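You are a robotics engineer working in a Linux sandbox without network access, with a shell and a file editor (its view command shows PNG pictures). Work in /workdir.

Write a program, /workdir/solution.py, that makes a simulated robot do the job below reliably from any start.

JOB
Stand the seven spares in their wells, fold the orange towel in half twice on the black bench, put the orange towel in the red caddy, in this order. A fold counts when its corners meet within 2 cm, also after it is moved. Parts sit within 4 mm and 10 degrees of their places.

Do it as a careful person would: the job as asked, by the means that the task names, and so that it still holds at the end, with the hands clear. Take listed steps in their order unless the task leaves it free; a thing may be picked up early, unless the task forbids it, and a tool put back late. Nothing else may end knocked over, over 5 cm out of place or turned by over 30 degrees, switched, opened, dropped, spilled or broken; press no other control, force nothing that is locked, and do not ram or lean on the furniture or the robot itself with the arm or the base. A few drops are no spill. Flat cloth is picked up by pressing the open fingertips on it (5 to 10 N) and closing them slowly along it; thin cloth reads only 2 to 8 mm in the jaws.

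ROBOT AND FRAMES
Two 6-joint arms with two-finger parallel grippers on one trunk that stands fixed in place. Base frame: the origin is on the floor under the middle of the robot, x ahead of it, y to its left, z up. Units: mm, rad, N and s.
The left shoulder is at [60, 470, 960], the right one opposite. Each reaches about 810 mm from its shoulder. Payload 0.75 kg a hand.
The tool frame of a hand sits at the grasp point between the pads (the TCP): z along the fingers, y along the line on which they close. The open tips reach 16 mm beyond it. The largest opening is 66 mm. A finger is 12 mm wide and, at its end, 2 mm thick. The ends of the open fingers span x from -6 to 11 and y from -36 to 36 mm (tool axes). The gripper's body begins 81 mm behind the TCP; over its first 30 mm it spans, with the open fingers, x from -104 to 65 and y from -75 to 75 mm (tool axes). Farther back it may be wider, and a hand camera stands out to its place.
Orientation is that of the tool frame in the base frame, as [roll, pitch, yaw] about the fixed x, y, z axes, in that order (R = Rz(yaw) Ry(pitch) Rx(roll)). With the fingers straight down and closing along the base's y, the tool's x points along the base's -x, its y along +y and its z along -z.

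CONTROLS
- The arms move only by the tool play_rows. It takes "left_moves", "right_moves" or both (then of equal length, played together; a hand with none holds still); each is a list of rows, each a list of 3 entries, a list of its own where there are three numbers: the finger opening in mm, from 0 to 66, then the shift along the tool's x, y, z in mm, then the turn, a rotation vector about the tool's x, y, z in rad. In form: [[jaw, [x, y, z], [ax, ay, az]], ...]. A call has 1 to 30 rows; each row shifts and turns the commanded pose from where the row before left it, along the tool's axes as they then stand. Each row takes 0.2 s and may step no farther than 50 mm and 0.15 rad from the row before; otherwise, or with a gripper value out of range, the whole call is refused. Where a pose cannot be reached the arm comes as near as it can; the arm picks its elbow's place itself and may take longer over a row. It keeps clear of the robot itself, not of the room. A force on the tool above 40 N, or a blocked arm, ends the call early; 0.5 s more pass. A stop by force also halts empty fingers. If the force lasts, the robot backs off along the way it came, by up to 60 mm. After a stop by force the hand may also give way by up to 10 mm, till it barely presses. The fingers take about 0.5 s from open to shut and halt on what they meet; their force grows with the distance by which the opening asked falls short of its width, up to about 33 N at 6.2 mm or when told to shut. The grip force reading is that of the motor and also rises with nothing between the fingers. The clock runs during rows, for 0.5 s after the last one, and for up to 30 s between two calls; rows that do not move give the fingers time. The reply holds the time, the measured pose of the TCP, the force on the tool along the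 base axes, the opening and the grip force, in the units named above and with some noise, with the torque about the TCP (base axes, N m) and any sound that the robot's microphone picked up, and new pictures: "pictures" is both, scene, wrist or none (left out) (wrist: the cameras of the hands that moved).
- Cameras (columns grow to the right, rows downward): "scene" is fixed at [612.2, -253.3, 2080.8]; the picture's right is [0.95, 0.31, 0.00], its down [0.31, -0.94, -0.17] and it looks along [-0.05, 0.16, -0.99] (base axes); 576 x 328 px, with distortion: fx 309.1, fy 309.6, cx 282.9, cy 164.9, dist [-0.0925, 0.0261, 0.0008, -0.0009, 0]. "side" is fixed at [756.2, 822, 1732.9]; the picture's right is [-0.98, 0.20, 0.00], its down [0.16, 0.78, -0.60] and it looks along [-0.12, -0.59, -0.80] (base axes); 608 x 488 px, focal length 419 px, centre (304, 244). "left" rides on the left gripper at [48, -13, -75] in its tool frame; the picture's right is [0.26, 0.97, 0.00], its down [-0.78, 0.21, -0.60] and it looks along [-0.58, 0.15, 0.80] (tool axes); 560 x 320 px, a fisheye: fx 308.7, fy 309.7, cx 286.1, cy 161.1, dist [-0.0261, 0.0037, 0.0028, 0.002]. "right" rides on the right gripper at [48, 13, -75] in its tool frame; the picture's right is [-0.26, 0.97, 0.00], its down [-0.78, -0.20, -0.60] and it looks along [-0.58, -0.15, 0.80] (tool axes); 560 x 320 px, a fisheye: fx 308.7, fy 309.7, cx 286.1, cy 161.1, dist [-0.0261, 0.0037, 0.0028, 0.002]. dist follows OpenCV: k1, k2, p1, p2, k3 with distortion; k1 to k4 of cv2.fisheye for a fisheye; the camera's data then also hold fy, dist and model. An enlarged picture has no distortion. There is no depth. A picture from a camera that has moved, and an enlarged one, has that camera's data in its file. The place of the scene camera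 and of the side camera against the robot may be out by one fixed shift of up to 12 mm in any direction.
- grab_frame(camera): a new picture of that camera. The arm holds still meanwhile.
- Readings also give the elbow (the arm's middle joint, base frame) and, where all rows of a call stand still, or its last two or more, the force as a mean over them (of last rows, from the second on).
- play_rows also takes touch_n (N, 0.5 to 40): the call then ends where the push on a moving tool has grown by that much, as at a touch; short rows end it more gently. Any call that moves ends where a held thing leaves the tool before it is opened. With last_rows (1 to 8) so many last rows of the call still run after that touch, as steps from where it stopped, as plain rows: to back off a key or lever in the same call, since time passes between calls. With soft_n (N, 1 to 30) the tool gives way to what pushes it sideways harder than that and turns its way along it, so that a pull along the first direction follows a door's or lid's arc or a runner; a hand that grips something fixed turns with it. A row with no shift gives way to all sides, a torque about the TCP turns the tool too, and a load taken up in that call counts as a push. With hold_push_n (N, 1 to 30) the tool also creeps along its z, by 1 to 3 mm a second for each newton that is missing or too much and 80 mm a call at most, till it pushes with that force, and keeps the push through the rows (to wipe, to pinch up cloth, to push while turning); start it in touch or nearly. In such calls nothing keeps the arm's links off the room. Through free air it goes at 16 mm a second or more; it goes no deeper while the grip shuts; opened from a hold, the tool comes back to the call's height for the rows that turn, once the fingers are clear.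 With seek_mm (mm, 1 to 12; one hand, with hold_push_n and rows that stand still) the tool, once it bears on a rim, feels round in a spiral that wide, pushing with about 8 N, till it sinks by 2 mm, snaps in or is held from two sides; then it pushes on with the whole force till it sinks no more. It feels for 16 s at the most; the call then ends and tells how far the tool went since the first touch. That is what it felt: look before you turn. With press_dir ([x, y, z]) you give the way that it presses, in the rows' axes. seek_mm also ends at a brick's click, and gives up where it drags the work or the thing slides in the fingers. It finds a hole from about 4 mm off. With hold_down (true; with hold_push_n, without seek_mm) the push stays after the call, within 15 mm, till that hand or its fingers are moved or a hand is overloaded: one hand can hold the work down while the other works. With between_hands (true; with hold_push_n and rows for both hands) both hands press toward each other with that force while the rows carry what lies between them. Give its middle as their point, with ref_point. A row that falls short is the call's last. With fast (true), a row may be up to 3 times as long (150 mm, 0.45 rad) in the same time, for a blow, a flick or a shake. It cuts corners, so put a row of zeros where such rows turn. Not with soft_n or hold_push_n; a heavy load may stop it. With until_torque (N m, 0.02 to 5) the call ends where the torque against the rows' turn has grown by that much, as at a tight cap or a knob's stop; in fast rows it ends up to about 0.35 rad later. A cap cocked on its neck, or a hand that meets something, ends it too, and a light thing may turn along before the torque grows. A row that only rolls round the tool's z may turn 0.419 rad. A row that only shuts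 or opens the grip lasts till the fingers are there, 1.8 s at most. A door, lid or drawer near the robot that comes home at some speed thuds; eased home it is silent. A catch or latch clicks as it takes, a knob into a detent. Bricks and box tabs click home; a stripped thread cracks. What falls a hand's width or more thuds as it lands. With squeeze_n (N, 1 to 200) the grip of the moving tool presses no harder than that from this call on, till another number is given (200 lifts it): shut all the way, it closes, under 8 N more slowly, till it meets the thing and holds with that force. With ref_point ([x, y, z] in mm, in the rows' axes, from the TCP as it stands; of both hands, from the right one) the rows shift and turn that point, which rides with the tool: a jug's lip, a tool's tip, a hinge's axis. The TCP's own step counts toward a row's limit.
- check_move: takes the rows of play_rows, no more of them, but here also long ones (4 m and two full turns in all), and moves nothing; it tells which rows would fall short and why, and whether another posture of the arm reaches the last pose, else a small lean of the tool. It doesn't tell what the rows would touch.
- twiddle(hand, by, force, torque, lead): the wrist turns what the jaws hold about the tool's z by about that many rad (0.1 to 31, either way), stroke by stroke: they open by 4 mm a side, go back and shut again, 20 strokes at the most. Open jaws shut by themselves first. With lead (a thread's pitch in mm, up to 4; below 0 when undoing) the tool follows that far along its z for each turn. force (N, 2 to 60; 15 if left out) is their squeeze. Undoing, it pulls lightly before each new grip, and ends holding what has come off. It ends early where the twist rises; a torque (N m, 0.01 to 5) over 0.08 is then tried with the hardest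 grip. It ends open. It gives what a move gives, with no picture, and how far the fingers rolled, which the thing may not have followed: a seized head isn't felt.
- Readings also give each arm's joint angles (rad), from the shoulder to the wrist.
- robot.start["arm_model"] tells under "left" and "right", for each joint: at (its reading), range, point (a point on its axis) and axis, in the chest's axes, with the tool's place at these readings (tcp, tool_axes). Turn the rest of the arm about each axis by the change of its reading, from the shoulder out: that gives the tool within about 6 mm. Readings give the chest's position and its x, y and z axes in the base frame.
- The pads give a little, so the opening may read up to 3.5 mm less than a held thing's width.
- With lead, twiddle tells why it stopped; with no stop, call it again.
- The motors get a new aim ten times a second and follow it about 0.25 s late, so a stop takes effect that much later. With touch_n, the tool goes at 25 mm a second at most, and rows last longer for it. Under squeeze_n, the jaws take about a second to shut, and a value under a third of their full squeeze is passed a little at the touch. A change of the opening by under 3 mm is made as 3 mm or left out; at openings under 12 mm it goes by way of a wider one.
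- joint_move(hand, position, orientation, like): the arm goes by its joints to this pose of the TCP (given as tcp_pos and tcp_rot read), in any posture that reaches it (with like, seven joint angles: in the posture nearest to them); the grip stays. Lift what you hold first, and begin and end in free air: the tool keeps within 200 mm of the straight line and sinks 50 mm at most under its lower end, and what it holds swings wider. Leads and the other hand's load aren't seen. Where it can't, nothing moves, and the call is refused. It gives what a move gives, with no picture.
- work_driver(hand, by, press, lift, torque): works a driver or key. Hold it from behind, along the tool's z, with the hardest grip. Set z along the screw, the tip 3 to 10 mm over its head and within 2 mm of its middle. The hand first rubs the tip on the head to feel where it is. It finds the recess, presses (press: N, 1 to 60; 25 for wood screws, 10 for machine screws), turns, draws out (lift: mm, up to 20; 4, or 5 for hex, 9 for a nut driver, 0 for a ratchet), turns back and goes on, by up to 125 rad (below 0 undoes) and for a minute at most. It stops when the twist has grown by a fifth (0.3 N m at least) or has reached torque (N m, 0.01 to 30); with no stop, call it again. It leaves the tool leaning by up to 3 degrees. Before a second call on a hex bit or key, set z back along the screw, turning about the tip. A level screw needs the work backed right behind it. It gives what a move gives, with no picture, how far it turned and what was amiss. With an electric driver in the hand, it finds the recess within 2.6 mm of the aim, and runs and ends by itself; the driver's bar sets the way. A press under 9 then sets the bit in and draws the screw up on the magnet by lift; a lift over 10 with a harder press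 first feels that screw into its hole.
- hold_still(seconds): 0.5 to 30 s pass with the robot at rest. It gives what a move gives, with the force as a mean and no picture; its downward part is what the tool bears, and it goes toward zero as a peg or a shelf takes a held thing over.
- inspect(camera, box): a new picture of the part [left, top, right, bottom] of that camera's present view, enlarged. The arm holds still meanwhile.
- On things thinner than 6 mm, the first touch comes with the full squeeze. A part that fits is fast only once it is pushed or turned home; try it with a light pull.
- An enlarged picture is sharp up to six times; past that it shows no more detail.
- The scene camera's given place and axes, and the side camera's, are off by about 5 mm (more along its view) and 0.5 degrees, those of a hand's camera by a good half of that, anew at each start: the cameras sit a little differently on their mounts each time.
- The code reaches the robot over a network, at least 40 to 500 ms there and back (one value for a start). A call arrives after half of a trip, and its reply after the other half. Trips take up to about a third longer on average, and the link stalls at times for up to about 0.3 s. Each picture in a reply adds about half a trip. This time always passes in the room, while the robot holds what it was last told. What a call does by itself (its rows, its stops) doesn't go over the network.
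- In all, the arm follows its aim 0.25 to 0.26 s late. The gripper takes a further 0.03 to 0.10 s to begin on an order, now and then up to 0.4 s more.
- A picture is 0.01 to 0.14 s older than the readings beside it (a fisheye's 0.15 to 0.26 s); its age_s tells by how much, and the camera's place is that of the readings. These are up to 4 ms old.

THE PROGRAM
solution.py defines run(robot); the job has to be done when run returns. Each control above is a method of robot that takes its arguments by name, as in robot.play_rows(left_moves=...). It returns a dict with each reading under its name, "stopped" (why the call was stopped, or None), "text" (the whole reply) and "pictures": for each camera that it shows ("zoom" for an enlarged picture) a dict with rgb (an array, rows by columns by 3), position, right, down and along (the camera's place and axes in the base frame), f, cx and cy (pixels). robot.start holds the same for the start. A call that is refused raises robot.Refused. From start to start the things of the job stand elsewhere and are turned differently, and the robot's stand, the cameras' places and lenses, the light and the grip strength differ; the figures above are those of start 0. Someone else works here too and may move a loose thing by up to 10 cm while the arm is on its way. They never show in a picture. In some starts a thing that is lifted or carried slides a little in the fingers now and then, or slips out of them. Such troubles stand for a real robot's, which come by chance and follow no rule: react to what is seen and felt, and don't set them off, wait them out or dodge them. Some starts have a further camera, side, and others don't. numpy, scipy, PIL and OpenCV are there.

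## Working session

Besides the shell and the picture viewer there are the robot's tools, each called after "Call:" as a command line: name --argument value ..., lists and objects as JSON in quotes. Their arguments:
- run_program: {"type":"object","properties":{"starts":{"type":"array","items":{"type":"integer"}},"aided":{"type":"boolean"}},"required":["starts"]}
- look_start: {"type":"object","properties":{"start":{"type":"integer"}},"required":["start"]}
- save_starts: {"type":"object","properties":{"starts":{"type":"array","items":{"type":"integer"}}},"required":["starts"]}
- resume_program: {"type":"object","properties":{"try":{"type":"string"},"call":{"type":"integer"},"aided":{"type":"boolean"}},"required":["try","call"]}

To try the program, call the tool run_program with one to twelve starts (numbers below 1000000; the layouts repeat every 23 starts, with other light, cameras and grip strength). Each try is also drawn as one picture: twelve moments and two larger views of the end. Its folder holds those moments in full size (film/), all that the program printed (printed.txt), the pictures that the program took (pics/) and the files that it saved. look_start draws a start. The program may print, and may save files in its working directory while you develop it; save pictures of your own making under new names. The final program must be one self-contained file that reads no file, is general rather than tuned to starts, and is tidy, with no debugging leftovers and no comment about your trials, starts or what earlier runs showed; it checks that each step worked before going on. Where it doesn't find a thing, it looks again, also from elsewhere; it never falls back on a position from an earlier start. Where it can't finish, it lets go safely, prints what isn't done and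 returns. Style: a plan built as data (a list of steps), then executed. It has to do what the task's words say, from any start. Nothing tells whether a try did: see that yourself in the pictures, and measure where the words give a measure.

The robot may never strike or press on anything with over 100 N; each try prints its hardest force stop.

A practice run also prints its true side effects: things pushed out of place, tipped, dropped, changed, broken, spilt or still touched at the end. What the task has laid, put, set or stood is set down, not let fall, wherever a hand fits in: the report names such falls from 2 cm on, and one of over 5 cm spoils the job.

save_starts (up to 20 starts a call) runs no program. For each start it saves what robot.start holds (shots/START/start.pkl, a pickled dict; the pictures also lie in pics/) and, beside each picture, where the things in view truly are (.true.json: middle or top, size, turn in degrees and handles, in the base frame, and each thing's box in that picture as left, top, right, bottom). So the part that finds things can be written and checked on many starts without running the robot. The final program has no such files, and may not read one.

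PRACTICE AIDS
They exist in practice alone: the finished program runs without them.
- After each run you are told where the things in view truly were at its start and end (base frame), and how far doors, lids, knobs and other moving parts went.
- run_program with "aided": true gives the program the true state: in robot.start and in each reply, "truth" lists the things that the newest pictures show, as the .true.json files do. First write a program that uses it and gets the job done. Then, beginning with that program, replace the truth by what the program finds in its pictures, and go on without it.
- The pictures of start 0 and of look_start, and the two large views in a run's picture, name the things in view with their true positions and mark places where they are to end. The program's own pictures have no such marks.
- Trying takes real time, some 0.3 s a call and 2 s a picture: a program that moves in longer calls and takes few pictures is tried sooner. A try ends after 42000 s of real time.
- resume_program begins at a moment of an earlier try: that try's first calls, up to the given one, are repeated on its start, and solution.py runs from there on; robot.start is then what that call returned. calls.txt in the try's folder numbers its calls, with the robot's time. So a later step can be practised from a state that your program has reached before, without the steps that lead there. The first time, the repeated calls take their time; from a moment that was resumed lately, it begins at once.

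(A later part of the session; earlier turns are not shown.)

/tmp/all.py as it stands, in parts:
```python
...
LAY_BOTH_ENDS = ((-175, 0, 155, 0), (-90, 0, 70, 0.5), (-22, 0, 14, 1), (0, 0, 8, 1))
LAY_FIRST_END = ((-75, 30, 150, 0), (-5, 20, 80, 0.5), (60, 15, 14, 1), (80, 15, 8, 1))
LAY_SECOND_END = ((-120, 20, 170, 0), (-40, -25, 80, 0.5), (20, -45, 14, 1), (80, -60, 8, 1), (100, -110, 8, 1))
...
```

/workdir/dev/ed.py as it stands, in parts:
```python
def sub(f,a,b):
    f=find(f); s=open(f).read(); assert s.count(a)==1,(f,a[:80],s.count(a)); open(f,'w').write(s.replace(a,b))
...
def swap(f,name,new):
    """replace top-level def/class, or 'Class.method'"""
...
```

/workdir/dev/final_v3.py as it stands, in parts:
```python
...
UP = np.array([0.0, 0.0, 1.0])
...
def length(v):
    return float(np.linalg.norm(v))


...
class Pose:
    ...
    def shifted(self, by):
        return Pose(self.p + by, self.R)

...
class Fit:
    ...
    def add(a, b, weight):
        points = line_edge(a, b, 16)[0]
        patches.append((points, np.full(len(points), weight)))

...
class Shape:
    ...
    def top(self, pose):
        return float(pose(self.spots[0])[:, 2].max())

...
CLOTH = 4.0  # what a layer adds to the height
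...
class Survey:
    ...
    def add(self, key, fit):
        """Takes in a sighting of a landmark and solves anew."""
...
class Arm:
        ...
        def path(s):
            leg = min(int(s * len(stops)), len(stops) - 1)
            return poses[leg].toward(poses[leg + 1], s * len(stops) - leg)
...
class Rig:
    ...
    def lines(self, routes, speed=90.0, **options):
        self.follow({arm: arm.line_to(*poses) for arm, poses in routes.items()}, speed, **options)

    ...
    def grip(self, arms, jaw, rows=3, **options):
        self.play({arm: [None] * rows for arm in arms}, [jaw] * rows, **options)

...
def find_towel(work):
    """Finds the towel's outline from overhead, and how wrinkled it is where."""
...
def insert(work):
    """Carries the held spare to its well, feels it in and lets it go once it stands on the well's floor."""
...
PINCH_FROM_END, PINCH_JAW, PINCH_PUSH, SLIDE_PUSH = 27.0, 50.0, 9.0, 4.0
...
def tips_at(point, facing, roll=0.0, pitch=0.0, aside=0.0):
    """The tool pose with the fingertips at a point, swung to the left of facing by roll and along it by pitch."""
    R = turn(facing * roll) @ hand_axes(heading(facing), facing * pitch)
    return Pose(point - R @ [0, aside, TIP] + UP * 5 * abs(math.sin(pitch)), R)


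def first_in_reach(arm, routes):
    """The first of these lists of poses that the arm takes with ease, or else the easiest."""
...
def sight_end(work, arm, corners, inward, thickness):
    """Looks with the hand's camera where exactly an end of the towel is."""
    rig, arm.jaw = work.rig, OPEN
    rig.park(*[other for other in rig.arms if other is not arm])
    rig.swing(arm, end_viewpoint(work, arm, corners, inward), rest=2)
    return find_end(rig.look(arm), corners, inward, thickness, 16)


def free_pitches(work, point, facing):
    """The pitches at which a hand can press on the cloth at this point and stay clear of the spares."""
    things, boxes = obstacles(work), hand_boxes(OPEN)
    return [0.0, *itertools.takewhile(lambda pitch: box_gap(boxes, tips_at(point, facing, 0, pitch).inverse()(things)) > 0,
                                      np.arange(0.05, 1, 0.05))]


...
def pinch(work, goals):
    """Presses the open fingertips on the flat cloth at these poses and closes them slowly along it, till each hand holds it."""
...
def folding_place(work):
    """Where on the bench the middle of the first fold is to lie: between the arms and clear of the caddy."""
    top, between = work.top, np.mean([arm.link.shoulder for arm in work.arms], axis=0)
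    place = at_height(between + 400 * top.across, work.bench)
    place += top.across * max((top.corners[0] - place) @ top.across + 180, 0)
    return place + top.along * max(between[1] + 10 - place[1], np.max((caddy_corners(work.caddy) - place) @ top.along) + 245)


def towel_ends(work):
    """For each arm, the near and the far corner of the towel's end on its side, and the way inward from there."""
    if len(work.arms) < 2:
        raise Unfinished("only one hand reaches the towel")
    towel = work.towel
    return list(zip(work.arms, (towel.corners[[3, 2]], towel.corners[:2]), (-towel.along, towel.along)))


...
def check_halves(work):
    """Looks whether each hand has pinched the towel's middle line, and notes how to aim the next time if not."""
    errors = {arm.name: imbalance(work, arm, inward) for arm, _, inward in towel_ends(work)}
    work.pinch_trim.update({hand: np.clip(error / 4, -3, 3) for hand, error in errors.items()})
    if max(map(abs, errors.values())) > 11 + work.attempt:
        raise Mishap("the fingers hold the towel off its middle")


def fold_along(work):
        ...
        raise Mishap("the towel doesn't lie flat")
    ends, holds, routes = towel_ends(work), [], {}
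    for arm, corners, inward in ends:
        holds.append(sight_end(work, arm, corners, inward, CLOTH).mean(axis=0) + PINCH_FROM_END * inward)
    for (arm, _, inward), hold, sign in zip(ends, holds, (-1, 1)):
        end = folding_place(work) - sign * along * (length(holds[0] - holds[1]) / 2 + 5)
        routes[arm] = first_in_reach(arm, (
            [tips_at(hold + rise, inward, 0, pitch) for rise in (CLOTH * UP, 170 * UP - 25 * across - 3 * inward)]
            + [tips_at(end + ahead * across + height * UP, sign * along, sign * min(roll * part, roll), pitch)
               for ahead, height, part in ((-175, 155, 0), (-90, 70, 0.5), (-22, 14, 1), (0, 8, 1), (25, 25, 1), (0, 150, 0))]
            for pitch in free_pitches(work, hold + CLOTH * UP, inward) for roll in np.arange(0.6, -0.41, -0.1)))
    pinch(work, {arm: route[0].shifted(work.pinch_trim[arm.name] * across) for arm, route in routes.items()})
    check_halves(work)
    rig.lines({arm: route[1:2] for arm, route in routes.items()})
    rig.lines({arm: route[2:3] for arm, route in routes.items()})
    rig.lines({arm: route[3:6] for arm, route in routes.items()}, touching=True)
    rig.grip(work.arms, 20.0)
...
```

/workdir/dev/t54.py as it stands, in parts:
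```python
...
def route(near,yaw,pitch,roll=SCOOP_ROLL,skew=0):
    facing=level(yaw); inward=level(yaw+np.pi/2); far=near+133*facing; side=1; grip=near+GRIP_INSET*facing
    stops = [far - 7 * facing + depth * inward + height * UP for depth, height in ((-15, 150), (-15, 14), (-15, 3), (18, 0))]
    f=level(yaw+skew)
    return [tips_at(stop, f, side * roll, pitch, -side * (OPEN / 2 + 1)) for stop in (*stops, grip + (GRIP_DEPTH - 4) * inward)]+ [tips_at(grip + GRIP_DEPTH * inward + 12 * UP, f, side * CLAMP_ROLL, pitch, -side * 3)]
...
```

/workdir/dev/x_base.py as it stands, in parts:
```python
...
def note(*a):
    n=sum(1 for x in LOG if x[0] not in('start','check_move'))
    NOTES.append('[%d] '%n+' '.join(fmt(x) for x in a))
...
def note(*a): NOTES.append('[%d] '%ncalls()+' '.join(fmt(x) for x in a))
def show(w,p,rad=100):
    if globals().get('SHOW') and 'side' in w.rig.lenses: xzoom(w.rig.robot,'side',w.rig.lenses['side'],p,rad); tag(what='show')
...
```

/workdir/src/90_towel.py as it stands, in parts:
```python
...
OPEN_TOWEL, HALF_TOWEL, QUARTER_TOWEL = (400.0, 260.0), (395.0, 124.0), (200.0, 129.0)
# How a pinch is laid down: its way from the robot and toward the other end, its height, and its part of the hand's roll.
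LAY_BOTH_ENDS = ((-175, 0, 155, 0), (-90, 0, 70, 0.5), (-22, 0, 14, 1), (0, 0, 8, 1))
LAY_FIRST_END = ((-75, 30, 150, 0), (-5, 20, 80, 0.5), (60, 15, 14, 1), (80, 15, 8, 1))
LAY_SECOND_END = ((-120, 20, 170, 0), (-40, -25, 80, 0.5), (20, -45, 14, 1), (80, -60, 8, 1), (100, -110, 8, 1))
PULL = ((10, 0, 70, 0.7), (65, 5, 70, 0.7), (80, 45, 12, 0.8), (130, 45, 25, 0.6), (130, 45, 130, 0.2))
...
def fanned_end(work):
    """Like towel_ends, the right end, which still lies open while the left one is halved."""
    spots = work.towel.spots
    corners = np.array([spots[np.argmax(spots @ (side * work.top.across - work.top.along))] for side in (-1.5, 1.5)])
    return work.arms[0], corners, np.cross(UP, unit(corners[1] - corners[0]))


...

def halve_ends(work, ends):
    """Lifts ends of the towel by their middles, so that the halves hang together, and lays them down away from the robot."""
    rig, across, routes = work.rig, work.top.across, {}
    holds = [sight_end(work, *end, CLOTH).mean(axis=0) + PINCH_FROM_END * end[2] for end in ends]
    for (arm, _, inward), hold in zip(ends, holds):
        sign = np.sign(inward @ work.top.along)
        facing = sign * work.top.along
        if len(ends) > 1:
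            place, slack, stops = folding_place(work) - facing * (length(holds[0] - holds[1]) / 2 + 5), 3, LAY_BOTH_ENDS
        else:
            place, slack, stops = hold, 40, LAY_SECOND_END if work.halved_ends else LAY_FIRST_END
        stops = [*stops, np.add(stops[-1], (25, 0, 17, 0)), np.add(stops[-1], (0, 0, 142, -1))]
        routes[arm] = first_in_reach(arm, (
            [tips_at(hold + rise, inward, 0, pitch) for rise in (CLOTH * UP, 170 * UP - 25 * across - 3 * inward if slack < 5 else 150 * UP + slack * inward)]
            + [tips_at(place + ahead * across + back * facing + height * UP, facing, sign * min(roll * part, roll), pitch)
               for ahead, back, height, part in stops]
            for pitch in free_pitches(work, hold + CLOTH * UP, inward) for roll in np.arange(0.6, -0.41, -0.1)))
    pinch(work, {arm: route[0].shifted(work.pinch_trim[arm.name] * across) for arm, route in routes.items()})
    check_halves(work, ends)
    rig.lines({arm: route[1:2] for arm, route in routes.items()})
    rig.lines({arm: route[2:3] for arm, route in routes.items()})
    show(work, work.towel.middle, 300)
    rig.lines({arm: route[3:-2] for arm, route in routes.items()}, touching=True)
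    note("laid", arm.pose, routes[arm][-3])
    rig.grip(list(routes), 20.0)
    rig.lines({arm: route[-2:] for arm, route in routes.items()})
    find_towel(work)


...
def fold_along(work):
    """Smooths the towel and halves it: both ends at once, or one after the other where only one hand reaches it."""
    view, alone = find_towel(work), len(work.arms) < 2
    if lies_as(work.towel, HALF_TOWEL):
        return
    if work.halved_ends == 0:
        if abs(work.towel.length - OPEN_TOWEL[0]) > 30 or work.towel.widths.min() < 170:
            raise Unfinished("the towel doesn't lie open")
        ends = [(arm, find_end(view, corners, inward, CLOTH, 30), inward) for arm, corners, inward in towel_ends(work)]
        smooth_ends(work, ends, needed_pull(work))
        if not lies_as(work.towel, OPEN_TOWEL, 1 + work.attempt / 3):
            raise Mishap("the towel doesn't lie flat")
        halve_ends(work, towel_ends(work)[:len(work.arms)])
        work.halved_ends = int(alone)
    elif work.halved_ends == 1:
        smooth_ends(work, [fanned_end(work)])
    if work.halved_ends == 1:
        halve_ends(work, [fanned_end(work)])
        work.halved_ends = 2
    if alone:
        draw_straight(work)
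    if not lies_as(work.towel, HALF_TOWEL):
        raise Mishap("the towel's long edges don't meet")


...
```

```bash
cd /workdir && cat src/80_scene.py src/84_hops.py; cat dev/x_base.py dev/y1.py
```

```text
# ---------------------------------------------------------------- the workplace

class Workplace:
    """What is known of the bench and the things on it."""

    def __init__(self, robot):
        self.rig = Rig(robot)
        self.survey, self.arms = self.rig.survey, self.rig.arms
        self.caddy_key = self.top = self.towel = self.roughness = None
        self.spares, self.seated = {}, set()
        self.verified = set()  # the spares that were told from the others from close by
        self.misses, self.bad_spots = [], []
        self.hop = self.held = self.as_taken = None
        self.attempt, self.dice = 0, np.random.default_rng(0)
        self.pinch_trim = collections.Counter()  # how far beyond the towel's middle line each hand aims
        self.halved_ends = 0  # how many of the towel's ends a lone hand has halved
        self.hem = self.lower_end = None  # from the top layer's end to its stripe; where the lower layers end

    @property
    def bench(self):
        return self.survey.bench

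    @property
    def caddy(self):
        return self.survey.landmark(self.caddy_key)

    def dither(self, size):
        """Nothing at a step's first try, and something of about this size at later ones, so that they differ."""
        return self.dice.uniform(-size, size) * min(self.attempt, 3)


def caddy_corners(pose):
    return pose(np.column_stack([CORNER_SIGNS * CADDY_HALF, np.full(4, CADDY_RIM / 2)]))


def find_caddy(work):
    """Finds the caddy, and by it the bench's height, from overhead."""
    rig = work.rig
    for _ in range(3):
        rig.park(*rig.arms)
        for rough in spot_caddy(rig.look())[:3]:
            view = rig.zoom(caddy_corners(rough), margin=30)
            ray = np.append(unit(rough.p - view.pose.p), np.zeros(3))
            fit = fit_caddy(view, rough, np.column_stack([loose(6, 6, 0, 0.01, 0.03), 40 * ray]))
            if fit.score > 0.45 - 0.02 * len(work.seated):
                work.caddy_key = work.survey.new_landmark(fit.pose)
                work.survey.add(work.caddy_key, fit)
                return
    raise Unfinished("the red caddy was not found")


def check_caddy(work):
    """Looks from overhead whether the caddy is still in its place, and finds it anew if not."""
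    work.rig.park(*work.rig.arms)
    fit = Fit(work.rig.zoom(caddy_corners(work.caddy), margin=30), caddy_edges, work.caddy, loose(3, 3, spin=0.01))
    if fit.score < 0.25 or fit.strain > 1.5:
        note("caddy moved", fit.score, fit.strain)
        find_caddy(work)


def find_bench(work):
    """Finds the bench's top, which arms reach it, and the towel on it."""
    stand = Outline.rectangle(Pose(), 2 * (work.rig.arms[0].link.shoulder + STAND)[:2] + [0, 110])
    work.top = spot_bench(work.rig.look(), work.caddy, stand)
    work.arms = [arm for arm in work.rig.arms if work.top.depth(arm.link.shoulder) > -600]
    find_towel(work)


def find_towel(work):
    """Finds the towel's outline from overhead, and how wrinkled it is where."""
    rig = work.rig
    for _ in range(3):
        rig.park(*rig.arms)
        work.top = Outline([at_height(corner, work.bench) for corner in work.top.corners])
        rough = spot_towel(rig.look(), work.top)
        if rough:
            view = rig.zoom(rough.corners, margin=60)
            work.towel = towel = spot_towel(view, work.top) or rough
            work.roughness = lambda points: roughness(view, towel, points)
            tag(what="towel", corners=towel.corners)
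            note("towel", towel.corners[:, :2].ravel(), towel.length, towel.widths, towel.misfit)
            return view
    raise Unfinished("the orange towel was not found")


def sight_caddy(work, view):
    """Fits the caddy in a picture and, where that works, improves the calibration by it."""
    fit = fit_caddy(view, work.caddy, work.survey.freedom(view, work.caddy.p, work.caddy_key))
    good = fit.score > 0.45 and fit.share > 0.12 and fit.strain < 6
    note("caddy", view.source[0], fit.score, fit.share, fit.strain, good)
    if good:
        work.survey.add(work.caddy_key, fit)
    return good


def aimed(arm, eye, target, roll=0.0):
    """The tool pose that puts the hand's camera at eye with the target showing between the fingertips."""
    sight = arm.mount.R @ unit([0.0, -0.2, 1.0])
    wanted = unit(target - eye)
    R = hand_axes(heading(wanted))
    axis = np.cross(R @ sight, wanted)
    R = turn(wanted * roll) @ turn(unit(axis) * math.asin(length(axis))) @ R
    return Pose(eye - R @ arm.mount.p, R)


def calibration_pose(work, arm, target, steepest):
    """The reachable view of a target that tells most about the arm, or else the one that looks down most steeply."""
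    survey, bearing = work.survey, heading(target - arm.link.shoulder)
    best = (-np.inf, None)
    for swing, radius, height, roll in itertools.product(
            (-0.9, -0.45, 0, 0.45, 0.9), (220, 330, 440, 540), (230, 320, 410), (-0.7, 0, 0.7)):
        eye = at_height(arm.link.shoulder + radius * level(bearing + swing), work.bench + height)
        pose = aimed(arm, eye, target, roll)
        steepness = height / length(target - eye)
        if arm.ease(pose) < 0.1 or steepness < 0.38 or not in_free_air(work, arm, pose):
            continue
        slope = survey.slope((arm.name, arm.link.inverse(pose), arm.mount), eye)[:, :survey.blocks["mount", "scene"].start]
        spread = slope @ survey.spread[:slope.shape[1], :slope.shape[1]] @ slope.T
        gain = np.linalg.slogdet(spread + survey.JITTER)[1] - length(target - eye) / 500
        best = max(best, (min(steepness, 0.85) - abs(roll) - abs(swing) if steepest else gain, pose), key=lambda b: b[0])
    return best[1]


def in_free_air(work, arm, pose):
    """Whether a hand at this pose is well clear of the bench's things, the robot's stand and the other arm's rest."""
    others = [other.rest_pose().p for other in work.rig.arms if other is not arm]
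    over_stand = pose.p[0] < 260 and abs(pose.p[1]) < 700
    return (pose.p[2] > work.bench + (200 if over_stand else 145) and length((pose.p - others[0])[:2]) > 330
            and length((pose.p - arm.link.shoulder)[:2]) > 200)


def calibrate(work, arm, count=6):
    """Looks at the caddy from several sides to learn the arm's joint offsets and its camera's mount."""
    rig, views, good = work.rig, [], 0
    while good < count and len(views) < count + 4:
        target = work.caddy([0, 60 - 7 * len(views), RACK_TOP])
        with contextlib.suppress(Mishap):
            rig.swing(arm, calibration_pose(work, arm, target, steepest=not views), rest=2)
        far = length(arm.pose.p - target) > 400
        views.append(rig.zoom(caddy_corners(work.caddy), arm, 40 if good else 90) if far else rig.look(arm))
        good += sight_caddy(work, views[-1])
    if sum(sight_caddy(work, work.survey.withdraw(view)) for view in views) < 4:
        raise Mishap(f"the {arm.name} hand's camera can't make out the caddy")


def calibrate_arms(work):
    check_caddy(work)
    for arm in sorted(work.arms, key=lambda arm: arm.radius(work.caddy.p)):
        calibrate(work, arm)
        work.rig.park(arm)


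# ---------------------------------------------------------------- planning how to carry a spare

FINGER_GAP = 8.0
LEAST_EASE = -0.06  # a pose this close to the arm's limits is a last resort
STAND = np.array([130.0, 145.0, -122.0])  # the front, side and top of the robot's stand, from a shoulder
Hop = collections.namedtuple("Hop", "cost arm name grasp start goal")


def obstacles(work, but=None):
    """Points on the caddy and on the spares."""
    rack = [(x, y, RACK_TOP) for x in np.arange(-165, 166, 7.5) for y in np.arange(RACK_EDGE, CADDY_HALF[1], 7.5)]
    corners = np.column_stack([CORNER_SIGNS * CADDY_HALF, np.full(4, CADDY_RIM)])
    rim = [line_edge(corners[i - 1], corners[i], 6)[0] for i in range(4)]
    things = [pose(SPARES[name].spots[0]) for name, pose in work.spares.items() if name != but]
    return np.concatenate([work.caddy(np.concatenate([rack, *rim]))] + things)


def clearance(work, arm, tool, boxes, points):
    """How far a hand at this pose stays from the points, the bench, the towel's wrinkles and the robot's stand."""
    corners = tool(box_corners(boxes))
    stand = np.max((corners - arm.link.shoulder) * [1, np.sign(arm.link.shoulder[1]), 1] - STAND, axis=1)
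    near = np.all((points > corners.min(axis=0) - 25) & (points < corners.max(axis=0) + 25), axis=1)
    height = corners[:, 2].min() - work.bench
    if height < 30 and work.towel.depth(corners[corners[:, 2] < work.bench + height + 5]).max() > -10:
        height = max(height - 10, min(height - 5, -2))
    return min(box_gap(boxes, tool.inverse()(points[near])), stand.min(), height + 3)


def width_in(shape, grasp):
    """How wide the spare is where the fingers pass it."""
    if not shape.round:
        return 2 * float(np.abs(grasp.R[:2, 1]) @ shape.half)
    return 2 * max(max(band[2:4]) for band in shape.bands if band[1] > grasp.p[2] - 17)


def jaw_for(shape, grasp):
    return min(OPEN, width_in(shape, grasp) + 2 * FINGER_GAP)


def awkwardness(work, arm, tool, boxes, points):
    """The cost of working at this pose; infinite where the arm can't take it or the hand doesn't fit."""
    if abs(tool.R[2, 1]) > 0.3 or tool.R[2, 2] > -0.1 or arm.ease(tool) < LEAST_EASE:
        return np.inf
    ease, spin = arm.ease(tool, arm.raised(tool, 90)), arm.polar(tool)[5]
    room = clearance(work, arm, tool, boxes, points) if ease >= LEAST_EASE and abs(spin) < 2.4 else 0
    lean = math.acos(min(-tool.R[2, 2], 1)) + 2 * abs(tool.R[2, 1])
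    strain = 10 * max(0.12 - ease, 0) + (5 - 300 * ease) * (ease < 0)
    return np.inf if room < 1 else strain + 0.2 * spin ** 2 + 8 / min(room, 20) + lean * (1.5 * lean + 0.5)


def twins(shape, pose, any_turn=False):
    """The poses, turned about its own axis, in which a spare looks the same."""
    count = 24 if shape.round or any_turn else 4 if shape.half[0] == shape.half[1] else 2
    return [pose * Pose(R=about_z(2 * math.pi * i / count)) for i in range(count)]


def grasps(shape, pose):
    """Ways to hold a spare that rests at this pose, as poses of the tool in the spare's axes, each with a cost."""
    upright = pose.R[2, 2] > 0.8
    pitches = [*range(0, 81, 10), 45, 55] if upright else range(-170, 181, 10)
    sides = [0] if shape.round else [side * 90 + skew for side in range(len(set(shape.half))) for skew in (0, -20, 20)]
    holds = [(shape.grip_height if upright else shape.height * (0.6 + 0.25 * pose.R[2, 2]), 0, 0.0)]
    holds += [(shape.height - 8, 0, 2.0), (shape.height - 8, 9, 4.0), (shape.height - 7, 12, 8.0)] if upright else [
        (holds[0][0], 8, 0.5), (holds[0][0], 12, 2.5), (shape.grip_height, 8, 0.5)]
    for (height, short, cost), pitch, side in itertools.product(holds, np.radians(pitches), np.radians(sides)):
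        grasp = Pose(UP * height, hand_axes(side, level(side) * pitch)) * Pose(-UP * short)
        yield grasp, cost + 10 * abs(wrap(side, math.pi / 2))


def squared(shape, grasp):
    """The grasp once the shutting fingers have turned a carton square to them."""
    return Pose(R=about_z(0 if shape.round else -wrap(heading(grasp.R[:, 1]), math.pi / 2))) * grasp


def plan_hop(work, name, goals, arms):
    """The easiest way for one of these arms to take a spare to one of these poses, or None."""
    shape, points, best = SPARES[name], obstacles(work, name), None
    starts = twins(shape, work.spares[name])
    for arm, (grasp, cost) in itertools.product(arms, grasps(shape, work.spares[name])):
        boxes, ends = hand_boxes(jaw_for(shape, grasp)), []
        for poses, hold in ((starts, grasp), (goals, squared(shape, grasp))):
            if cost < (best.cost if best else np.inf):
                costs = [awkwardness(work, arm, pose * hold, boxes, points) for pose in poses]
                cost += min(costs)
                ends.append(poses[int(np.argmin(costs))])
        if cost < (best.cost if best else np.inf):
            best = Hop(cost, arm, name, grasp, *ends)
    return best


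def free_spot(work, name, arms, radius):
    """A flat place to put a spare down, clear of the others and about this far from each of these arms."""
    places = places_in_reach(work, 8.0)
    on_towel = work.towel.depth(places)
    radii = np.array([arm.radius(places) for arm in arms])
    cost = np.max(np.abs(radii - radius) / 70 + 10 * ramp(radii, 620, 680), axis=0)
    cost += np.interp(work.top.depth(places), (25, 45, 80), (40, 4, 0)) + 6 * ramp(np.abs(on_towel), 42, 26)
    cost += 8 * ramp(Outline.rectangle(work.caddy, 2 * CADDY_HALF).depth(places), -90, -30)
    cost[on_towel > 0] += 5 * work.roughness(places[on_towel > 0])
    for other, pose in work.spares.items():
        cost += 6 * (other != name) * ramp(np.linalg.norm(places - SPARES[other].middle(pose), axis=1), 150, 50)
    for spot in work.bad_spots:
        cost += 2 * ramp(np.linalg.norm(places - spot, axis=1), 60, 20)
    return Pose(places[np.argmin(cost)])


def hop_aside(work, name, arm, takers, radius, any_turn=False):
    """The easiest way for an arm to stand a spare on a free spot about this far from the arms that are to take it on."""
    shape, spot = SPARES[name], free_spot(work, name, takers, radius)
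    return plan_hop(work, name, twins(shape, spot, True) if shape.round or any_turn else handy_turns(work, spot), [arm])


def hop_to_turn(work, name, arm):
    """The easiest way for an arm to lay a fallen spare down anew, close by and with its top not toward the arm."""
    shape, spot = SPARES[name], free_spot(work, name, [arm], 430)
    angles = heading(arm.outward(spot.p)) + np.arange(-2, 3) + work.dice.uniform(-0.2, 0.2)
    lying = [spot * Pose(R=about_z(angle)) * rest for angle in angles for rest in shape.stances["lying"]]
    return plan_hop(work, name, sum((twins(shape, goal) for goal in lying), []), [arm])


def next_hop(work, name, bearable):
    """The next carry on a spare's way to its well: into it, toward the arm that serves the rack, or to a handier stance."""
    upright, rack = work.spares[name].R[2, 2] > 0.8, rack_arm(work)
    direct = plan_hop(work, name, twins(SPARES[name], seat_of(work.caddy, name)), work.arms) if upright else None
    if direct and direct.cost < bearable:
        return direct
    relays = [hop_aside(work, name, arm, {arm, rack}, 470 if arm is rack else 560) for arm in work.arms]
    hop = min(filter(None, relays), key=lambda hop: hop.cost + 3 * (hop.arm is not rack), default=direct)
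    arms = sorted(work.arms, key=lambda arm: arm is not rack)
    for arm in arms:
        hop = hop or hop_aside(work, name, arm, [arm], 450, any_turn=True)
    for arm in arms:
        hop = hop or (None if upright else hop_to_turn(work, name, arm))
    return hop


def handy_turns(work, spot):
    """A carton's poses on a spot with a side about square to the arm that serves the rack."""
    bearing = heading(rack_arm(work).outward(spot.p))
    return [spot * Pose(R=about_z(bearing + quarter * math.pi / 2 + skew)) for quarter in range(4) for skew in (0, -0.2, 0.2)]


def rack_arm(work):
    return min(work.arms, key=lambda arm: arm.radius(work.caddy.p))


import pickle, time, os
LOG=[]
class Rec:
    def __init__(s,robot):
        s.r=robot; s.start=robot.start; s.last=robot.start; s.Refused=robot.Refused
        LOG.append(('start',{},s.strip(robot.start)))
    def strip(s,d):
        o=dict(d); o['pictures']={c:{k:(cv2.imencode('.png',v[...,::-1])[1] if k=='rgb' else v) for k,v in p.items()} for c,p in (d.get('pictures') or {}).items()}
        return o
    def __getattr__(s,n):
        f=getattr(s.r,n)
        def g(**k):
            t=time.time(); d=f(**k); o=s.strip(d); o['wall']=time.time()-t; LOG.append((n,k,o))
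            if 'left_tcp_pos' in d: s.last=d
            return d
        return g
def save(): pickle.dump(LOG,open('log.pkl','wb'))
def tag(**k): LOG[-1][2].update(k)
def rpose(d,h): return Pose(d[h+'_tcp_pos'],Rotation.from_euler('xyz',d[h+'_tcp_rot']).as_matrix())
def xtool(yaw,tilt=0,side=0):
    return about_z(yaw)@turn([side,0,0])@turn([0,-tilt,0])@np.diag([-1.,1,-1])
def xrows(a,b,jaw,step=40,astep=0.12):
    w=turn_of(a.R.T@b.R)
    n=int(max(1,np.ceil(length(b.p-a.p)/step),np.ceil(length(w)/astep)))
    out=[];R=a.R
    for i in range(n):
        out.append([float(jaw),(R.T@(b.p-a.p)/n).tolist(),(w/n).tolist()]); R=R@turn(w/n)
    return out
class X:
    def __init__(s,r,h): s.r=r; s.h=h; s.c=rpose(r.last,h); s.jaw=66
    def go(s,T,still=2,step=40,**k):
        rows=xrows(s.c,T,s.jaw,step)+[[s.jaw,[0,0,0],[0,0,0]]]*still
        while len(rows)>30: s.r.play_rows(**{s.h+'_moves':rows[:30]}); rows=rows[30:]
        d=s.r.play_rows(**{s.h+'_moves':rows},**k); s.c=T; tag(cmd=(s.h,T.p,T.R)); return d
    def jm(s,T):
        d=s.r.joint_move(hand=s.h,position=T.p.tolist(),orientation=Rotation.from_matrix(T.R).as_euler('xyz').tolist()); s.c=T; tag(cmd=(s.h,T.p,T.R)); return d
def xzoom(r,cam,view,P,rad):
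    px=view.pixels(np.array(P,float)); h=rad*view.focal[0]/length(np.array(P)-view.pose.p)
    b=[px[0]-h,px[1]-h,px[0]+h,px[1]+h]
    b=[int(round(np.clip(v,0,m))) for v,m in zip(b,list(view.size)*2)]
    try: return r.inspect(camera=cam,box=b)
    except r.Refused as e: print('refused',b,e)
def truths(d): return {t['name']+('T' if 'top' in t else ''):t for t in d.get('truth',[])}
import warnings; warnings.filterwarnings("ignore",message="Gimbal")
def fmt(a):
    if isinstance(a,Pose): return fmt(a.p)+fmt(np.degrees(Rotation.from_matrix(a.R).as_euler('xyz')))
    if isinstance(a,(float,np.floating)): return '%.2f'%a
    if isinstance(a,np.ndarray): return np.array2string(a,precision=1,suppress_small=True,max_line_width=200).replace('\n','')
    if isinstance(a,(list,tuple)): return '('+' '.join(fmt(x) for x in a)+')'
    return str(a)
def note(*a):
    n=sum(1 for x in LOG if x[0] not in('start','check_move'))
    NOTES.append('[%d] '%n+' '.join(fmt(x) for x in a))
NOTES=[]
def save():
    pickle.dump(LOG,open('log.pkl','wb')); open('notes.txt','w').write('\n'.join(NOTES)+'\n')
TN={'grease pot':'grease pot','descaler bottle':'small descaler bottle','thermostat carton':'yellow thermostat carton','drain valve':'drain valve','anode rod':'anode rod','sealant stick':'sealant stick','lamp carton':'blue lamp carton'}
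def tspare(T,n):
    t=T[TN[n]]; return Pose(t['centre'][:2]+[t['foot_top_z'][0]],about_z(np.radians(t['yaw']+90)))
_wp=Rig.with_pose
def _wp2(self,view,arm):
    v=_wp(self,view,arm); tag(vpose=(v.pose.p,v.pose.R),arm=arm and arm.name,tool=arm and (arm.pose.p,arm.pose.R),width=arm and arm.width,bench=self.survey.bench if 'bench' in self.survey.blocks else None); return v
Rig.with_pose=_wp2
import types,io
class _P(pickle.Pickler):
    def persistent_id(s,o):
        if isinstance(o,Rec): return 'ROBOT'
        if isinstance(o,(type,types.FunctionType)) and globals().get(o.__name__) is o: return o.__name__
def ncalls(): return BASE[0]+sum(1 for x in LOG if x[0] not in('start','check_move'))
BASE=[0]
def checkpoint(w,label=''):
    n=ncalls()
    with open(f'ck{n}.pkl','wb') as f: _P(f).dump(w)
    note('CHECKPOINT',n,label)
def restore(r,run,n):
    class U(pickle.Unpickler):
        def persistent_load(s,i): return r if i=='ROBOT' else globals()[i]
    w=U(open(f'/workdir/runs/{run}/ck{n}.pkl','rb')).load(); BASE[0]=n
    for k,v in vars(Workplace(types.SimpleNamespace(start=start_of(run)))).items(): vars(w).setdefault(k,v)
    return w
def start_of(run):
    d=dict(pickle.load(open('/workdir/shots/0/start.pkl','rb'))); return d
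def note(*a): NOTES.append('[%d] '%ncalls()+' '.join(fmt(x) for x in a))
def show(w,p,rad=100):
    if globals().get('SHOW') and 'side' in w.rig.lenses: xzoom(w.rig.robot,'side',w.rig.lenses['side'],p,rad); tag(what='show')
_ft=find_towel
def find_towel(w):
    v=_ft(w); globals().get('SHOW')==2 and tag(what='show'); t=truths(LOG[-1][2]).get('orange towel')
    if t and (t['lies_open']<.94 or len(w.seated)==7):
        c=np.array(t['own_corners']); note('TRUE',(c-[0,0,w.bench]).astype(int).tolist(),t['lies_open'],'gaps',[round(length((c[i]-c[j])[:2])) for i,j in((0,1),(2,3),(1,2),(0,3),(0,2),(1,3))])
    return v
def peek(w,arm,rad=70):
    if globals().get('SHOW'):
        show(w,arm.pose(UP*16),rad); tr(w,arm); w.rig.look(arm); tag(what='show')
def tr(w,arm=None):
    t=truths(LOG[-1][2]).get('orange towel')
    if t and arm: note('true in tool',arm.pose.inverse()(t['own_corners']).round().astype(int).tolist(),arm.width)
    elif t:
        c=np.array(t['own_corners']); note('true',(c-[0,0,w.bench]).astype(int).tolist(),t['lies_open'],'gaps',[round(length((c[i]-c[j])[:2])) for i,j in((0,1),(2,3),(1,2),(0,3),(0,2),(1,3))])
def variant(*V):
    f='/workdir/dev/counter'; i=int(open(f).read()); open(f,'w').write(str(i+1)); globals().update(V[i%len(V)]); note('VARIANT',V[i%len(V)])
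def by_clock(table):
    """pick the run dir whose checkpoint matches the resumed state"""
    def f(robot):
        import glob
        for d in sorted(glob.glob('/workdir/runs/%s_*'%table[0])):
            for l in open(d+'/notes.txt').read().split('STEP ')[table[1]:table[1]+1]:
                m=re.search(r'CHECKPOINT (\d+)',l)
                if m and d.endswith('start%d'%table[2][int(open('/workdir/dev/counter').read())%len(table[2])]):
                    i=int(open('/workdir/dev/counter').read()); open('/workdir/dev/counter','w').write(str(i+1))
                    note('RESUMED',d,m[1]); return os.path.basename(d),int(m[1]),table[1]
    return f

_ss=sight_spare
def sight_spare(work,arm,name,reach):
    pose=work.spares[name]; best=_ss(work,arm,name,reach)
    tag(what="sight", name=name, fit=best and (best.pose.p, best.pose.R))
    note("sight", name, best and (best.likeness, best.share, work.spares[name].minus(pose) * [1, 1, 1, 57, 57, 57]))
    return best
def match(*cands):
    """cands: (run dir, call, plan index); picks the one whose checkpoint has the resumed state's readings"""
    def f(robot):
        def miss(c):
            w=restore(Rec(robot),c[0],c[1]); LOG.pop(); return abs(w.rig.reply['clock']-robot.start['clock'])
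        c=min(cands,key=miss); print('RESUMED',c,round(miss(c))); return c
    return f
import traceback
def run(robot):
    r=Rec(robot)
    try:
        first=0
        if globals().get("VARIANTS"): variant(*VARIANTS)
        if globals().get('RESUME'):
            run_,n,first=RESUME(robot) if callable(RESUME) else RESUME; w=restore(r,run_,n)
        else: w=Workplace(r)
        for step in PLAN[first:globals().get('UPTO',99)]:
            t=time.time(); c=time.process_time(); note('STEP',step.what)
            try: carry_out(w,step)
            except Unfinished as e: note('UNFINISHED',e); print('UNFINISHED',step.what,e); break
            rough=w.roughness; w.roughness=None; checkpoint(w,'%.0fs'%(time.time()-t)); w.roughness=rough
    except Exception: note(traceback.format_exc()); print(traceback.format_exc()[-90:])
    finally: save()
```

```bash
cd /workdir && ls runs | tail -5 && ls runs/111_start274 | head -30 && cut -c1-200 runs/111_start274/notes.txt | tail -32; cat dev/ed.py; df -h /workdir | tail -1
```

```text
107_start274
108_start274
109_start274
110_start274
111_start274
calls.txt
ck389.pkl
film
film.png
log.pkl
notes.txt
pics
printed.txt
solution.py
[362] sides (-113.37 114.76)
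[362] imbalance 1.38
[366] laid [ 240.1 -999.7  773.9][-174.4    0.1 -137.3] [  241.7 -1002.5   772.9][-174.3    0.  -137.5]
[372] towel [  130.3  -943.7   223.7 -1045.4   478.   -732.7   390.9  -663.5] 392.60 [137.2 111.1] 3740.00
[372] TRUE ((159 -934 1) (171 -934 1) (427 -671 1) (400 -670 1)) 0.44 gaps (12 27 367 357 375 349)
[375] end right [ 395.9 -669.7  479.7 -731.6] [ 5.  -6.2  1.8  1.1]
[379] scoop down [-1.2 -0.4 -4.7]
[380] entered [11.2 10.8 -1.2]
[381] scoop in [ 6.4  9.5 -1.6]
[382] dragged 0
[383] clamped [-0.4 -1.8 -9.3] 4.80
[389] towel [ 164.6 -898.4  254.  -997.9  551.6 -727.4  464.3 -630.2] 402.15 [133.8 130.7] 128.00
[389] TRUE ((178 -905 1) (186 -915 1) (482 -648 1) (474 -640 7)) 0.52 gaps (13 11 399 397 398 398)
[389] CHECKPOINT 389 346s
[389] STEP fold the towel in half across
[391] towel [ 165.  -897.9  253.9 -997.7  551.4 -727.5  464.7 -630.4] 401.79 [133.7 130.2] 104.00
[391] TRUE ((178 -905 1) (186 -915 1) (482 -648 1) (474 -640 7)) 0.52 gaps (13 11 399 397 398 398)
[394] end right [ 468.9 -639.2  558.3 -737.5] [  4.2  -8.9   6.9 -10. ]
[394] reach right 23 0.03
[398] scoop down [ 1.9 -0.  -4.2]
[399] entered [13.3 15.1 -1.2]
[400] scoop in [ 6.3  5.8 -1.5]
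[401] dragged -1.36
[402] clamped [  1.1  -0.1 -10.8] 5.00
[404] end scene [ 223.5 -810.1  291.9 -921.3] [-16.1  20.6 -36.6   9.3]
[406] laid 31.22 42.22 [3.9 1.4 0.7] 5.00
[412] towel [ 212.2 -786.9  290.4 -923.   442.  -823.9  388.8 -690.4] 191.06 [156.9 141.9] 732.00
[412] TRUE ((232 -811 1) (238 -823 1) (249 -814 36) (240 -821 35)) 0.27 gaps (13 11 14 13 17 3)
[412] MISHAP fold the towel in half across the towel's ends don't meet
[415] towel [ 212.2 -786.6  290.4 -923.   441.9 -823.9  389.  -690.8] 190.90 [157.2 141.5] 728.00
[415] TRUE ((232 -811 1) (238 -823 1) (249 -814 36) (240 -821 35)) 0.27 gaps (13 11 14 13 17 3)
[415] UNFINISHED the towel doesn't lie in half
def sub(f,a,b):
    f=find(f); s=open(f).read(); assert s.count(a)==1,(f,a[:80],s.count(a)); open(f,'w').write(s.replace(a,b))
def find(f):
    import glob
    return f if '/' in f else glob.glob('/workdir/src/'+f+'*')[0]
def swap(f,name,new):
    """replace top-level def/class, or 'Class.method'"""
    import ast
    f=find(f); s=open(f).read(); body=ast.parse(s).body
    for part in name.split('.'):
        node=[n for n in body if getattr(n,'name',None)==part][0]; body=node.body
    L=s.split('\n'); a=min([node.lineno]+[d.lineno for d in node.decorator_list])-1; b=node.end_lineno
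    if not new:
        while b<len(L)-1 and not L[b].strip(): b+=1
    open(f,'w').write('\n'.join(L[:a]+(new.rstrip('\n').lstrip('\n').split('\n') if new else [])+L[b:]))
/dev/vda        252G  8.5G   73G  11% /
```

```bash
cd /workdir && ls runs/111_start274/film runs/111_start274/pics | tail -30; cat dev/sh3.py
```

```text
417_scene.json
417_scene.png
418_zoom.json
418_zoom.png
421_right.json
421_right.png
428_right.json
428_right.png
435_scene.json
435_scene.png
436_zoom.json
436_zoom.png
437_scene.json
437_scene.png
438_zoom.json
438_zoom.png
441_right.json
441_right.png
448_right.json
448_right.png
451_zoom.json
451_zoom.png
459_scene.json
459_scene.png
460_zoom.json
460_zoom.png
462_scene.json
462_scene.png
463_zoom.json
463_zoom.png
"""sh3.py run:start:a:b ... [cams]  : 'show' pictures of several runs"""
from lib import *
ims=[];lab=[]
args=[a for a in sys.argv[1:] if ':' in a]; opt=[a for a in sys.argv[1:] if ':' not in a]
W=int(opt[1]) if opt[1:] else 400
for a in args:
    run,s,lo,hi=a.split(':'); L=load(run,s)
    for n,nm,k,o in numbered(L):
        if int(lo)<=n<=int(hi) and o['pictures'] and nm!='start' and (o.get('what')=='show' if not opt or opt[0]=='show' else k.get('camera') in opt[0]):
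            im=dec(list(o['pictures'].values())[0])['rgb'][...,::-1]; f=min(W/im.shape[1],W*.7/im.shape[0]); ims.append(cv2.resize(im,None,fx=f,fy=f,interpolation=cv2.INTER_AREA)); lab.append(f"{run}/{s} {n} {k.get('camera')}")
print(len(ims)); mont(ims[:30],1600//W,'/workdir/view/a.png',labels=lab)
```

View /workdir/runs/111_start274/film.png

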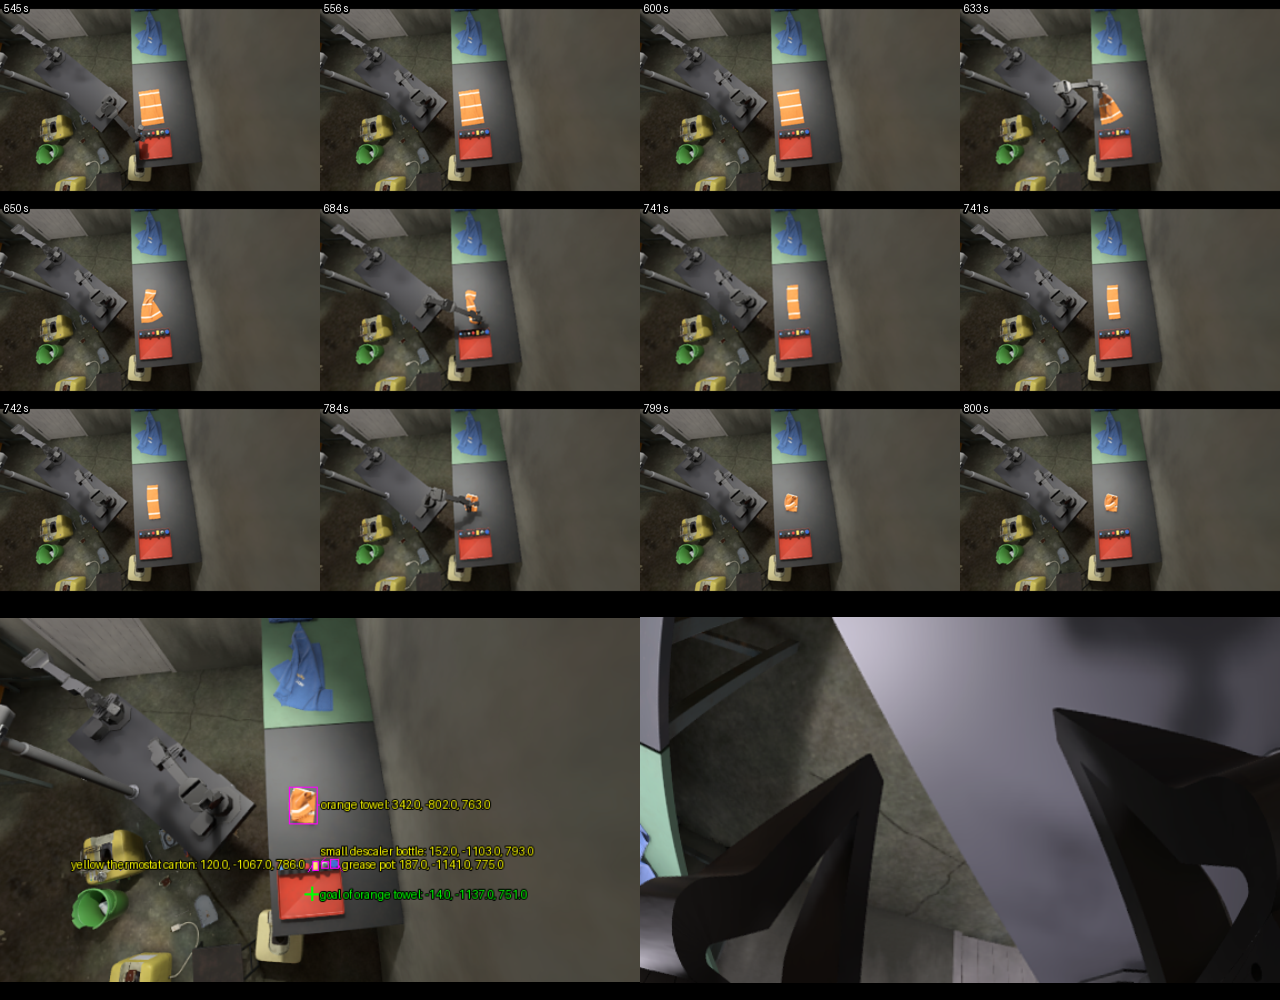

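```bash
cd /workdir && cat > /tmp/e.py <<'EOF'
import sys; sys.path.insert(0,'/workdir/dev')
from ed import *
sub('90','LAY_FIRST_END = ((-75, 30, 150, 0), (-5, 20, 80, 0.5), (60, 15, 14, 1), (80, 15, 8, 1))','LAY_FIRST_END = ((0, 40, 150, 0), (-65, 20, 150, 0), (5, 10, 80, 0.5), (70, 5, 14, 1), (90, 7, 8, 1))')
sub('90','LAY_SECOND_END = ((-120, 20, 170, 0), (-40, -25, 80, 0.5), (20, -45, 14, 1), (80, -60, 8, 1), (100, -110, 8, 1))','LAY_SECOND_END = ((0, 40, 150, 0), (-80, 35, 155, 0), (-10, 0, 80, 0.5), (55, -25, 14, 1), (90, -30, 8, 1))')
sub('90','LAY_BOTH_ENDS = ((-175','LAY_BOTH_ENDS = ((-25, -3, 170, 0), (-175')
sub('90','# How a pinch is laid down:','# How a pinch is lifted and laid down:')
swap('90','halve_ends','''
def halve_ends(work, ends, lay):
    """Lifts ends of the towel by their middles, so that the halves hang together, and lays them down away from the robot."""
    rig, across, routes = work.rig, work.top.across, {}
    holds = [sight_end(work, *end, CLOTH).mean(axis=0) + PINCH_FROM_END * end[2] for end in ends]
    lift, *stops = *lay, np.add(lay[-1], (25, 0, 17, 0)), np.add(lay[-1], (0, 0, 142, -1))
    for (arm, _, inward), hold in zip(ends, holds):
        sign = np.sign(inward @ work.top.along)
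        facing = sign * work.top.along
        place = folding_place(work) - facing * (length(holds[0] - holds[1]) / 2 + 5) if holds[1:] else hold
        routes[arm] = first_in_reach(arm, (
            [tips_at(hold + rise, inward, 0, pitch) for rise in (CLOTH * UP, np.dot(lift[:3], [across, inward, UP]))]
            + [tips_at(place + ahead * across + back * facing + height * UP, facing, sign * roll * part, pitch)
               for ahead, back, height, part in stops]
            for pitch in free_pitches(work, hold + CLOTH * UP, inward) for roll in np.arange(0.6, -0.41, -0.1)))
    pinch(work, {arm: route[0].shifted(work.pinch_trim[arm.name] * across) for arm, route in routes.items()})
    check_halves(work, ends)
    rig.lines({arm: route[1:2] for arm, route in routes.items()})
    rig.lines({arm: route[2:3] for arm, route in routes.items()})
    show(work, work.towel.middle, 300)
    rig.lines({arm: route[3:-2] for arm, route in routes.items()}, touching=True)
    note("laid", arm.pose, routes[arm][-3])
    rig.grip(list(routes), 20.0)
    rig.lines({arm: route[-2:] for arm, route in routes.items()})
    find_towel(work)
''')
sub('90','sign * roll * part','sign * min(roll * part, roll)')
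sub('90','halve_ends(work, towel_ends(work)[:len(work.arms)])','halve_ends(work, towel_ends(work)[:len(work.arms)], LAY_FIRST_END if alone else LAY_BOTH_ENDS)')
sub('90','halve_ends(work, [fanned_end(work)])','halve_ends(work, [fanned_end(work)], LAY_SECOND_END)')
EOF
python3 /tmp/e.py; grep -n "def fold_along" -A48 dev/final_v3.py | head -90
```

```text
2466:def fold_along(work):
2467-    """Lifts the towel by its middle line, so that its halves hang together, and lays it down again."""
2468-    rig, across, along = work.rig, work.top.across, work.top.along
2469-    view = find_towel(work)
2470-    if lies_as(work.towel, HALF_TOWEL):
2471-        return
2472-    if abs(work.towel.length - OPEN_TOWEL[0]) > 30 or work.towel.widths.min() < 170:
2473-        raise Unfinished("the towel doesn't lie open")
2474-    smooth_towel(work, view)
2475-    if not lies_as(work.towel, OPEN_TOWEL, 1 + work.attempt / 3):
2476-        raise Mishap("the towel doesn't lie flat")
2477-    ends, holds, routes = towel_ends(work), [], {}
2478-    for arm, corners, inward in ends:
2479-        holds.append(sight_end(work, arm, corners, inward, CLOTH).mean(axis=0) + PINCH_FROM_END * inward)
2480-    for (arm, _, inward), hold, sign in zip(ends, holds, (-1, 1)):
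2481-        end = folding_place(work) - sign * along * (length(holds[0] - holds[1]) / 2 + 5)
2482-        routes[arm] = first_in_reach(arm, (
2483-            [tips_at(hold + rise, inward, 0, pitch) for rise in (CLOTH * UP, 170 * UP - 25 * across - 3 * inward)]
2484-            + [tips_at(end + ahead * across + height * UP, sign * along, sign * min(roll * part, roll), pitch)
2485-               for ahead, height, part in ((-175, 155, 0), (-90, 70, 0.5), (-22, 14, 1), (0, 8, 1), (25, 25, 1), (0, 150, 0))]
2486-            for pitch in free_pitches(work, hold + CLOTH * UP, inward) for roll in np.arange(0.6, -0.41, -0.1)))
2487-    pinch(work, {arm: route[0].shifted(work.pinch_trim[arm.name] * across) for arm, route in routes.items()})
2488-    check_halves(work)
2489-    rig.lines({arm: route[1:2] for arm, route in routes.items()})
2490-    rig.lines({arm: route[2:3] for arm, route in routes.items()})
2491-    rig.lines({arm: route[3:6] for arm, route in routes.items()}, touching=True)
2492-    rig.grip(work.arms, 20.0)
2493-    rig.lines({arm: route[6:] for arm, route in routes.items()})
2494-    find_towel(work)
2495-    if not lies_as(work.towel, HALF_TOWEL):
2496-        raise Mishap("the towel's long edges don't meet")
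2497-
2498-
2499-def fold_across(work):
2500-    """Takes the halved towel by its left end, draws it straight and lays that end on the other."""
2501-    rig, arm, view = work.rig, work.arms[0], find_towel(work)
2502-    towel, along, across = work.towel, work.towel.along, work.towel.across
2503-    if lies_as(towel, QUARTER_TOWEL):
2504-        return
2505-    if not lies_as(towel, HALF_TOWEL):
2506-        raise Unfinished("the towel doesn't lie in half")
2507-    work.hem = np.ptp(border_and_stripe(view, towel.corners[3], -along, across, 2 * CLOTH))
2508-    near, far = sight_end(work, arm, towel.corners[[3, 2]], -along, 2 * CLOTH)
2509-    grip = scoop(work, arm, near, far, -along)
2510-    depth, inset = -grip @ along, grip @ across + 2
2511-    room = np.max((caddy_corners(work.caddy) - towel.corners[0]) @ along) + 210
2512-    drag = along * max(room, 20 - towel.corners[0, 1], 30)
2513-    rig.line(arm, tips_at(near + grip + drag + 22 * across + 20 * UP, across, -0.7), 90.0)
2514-    corners = towel.corners[:2] + drag
```

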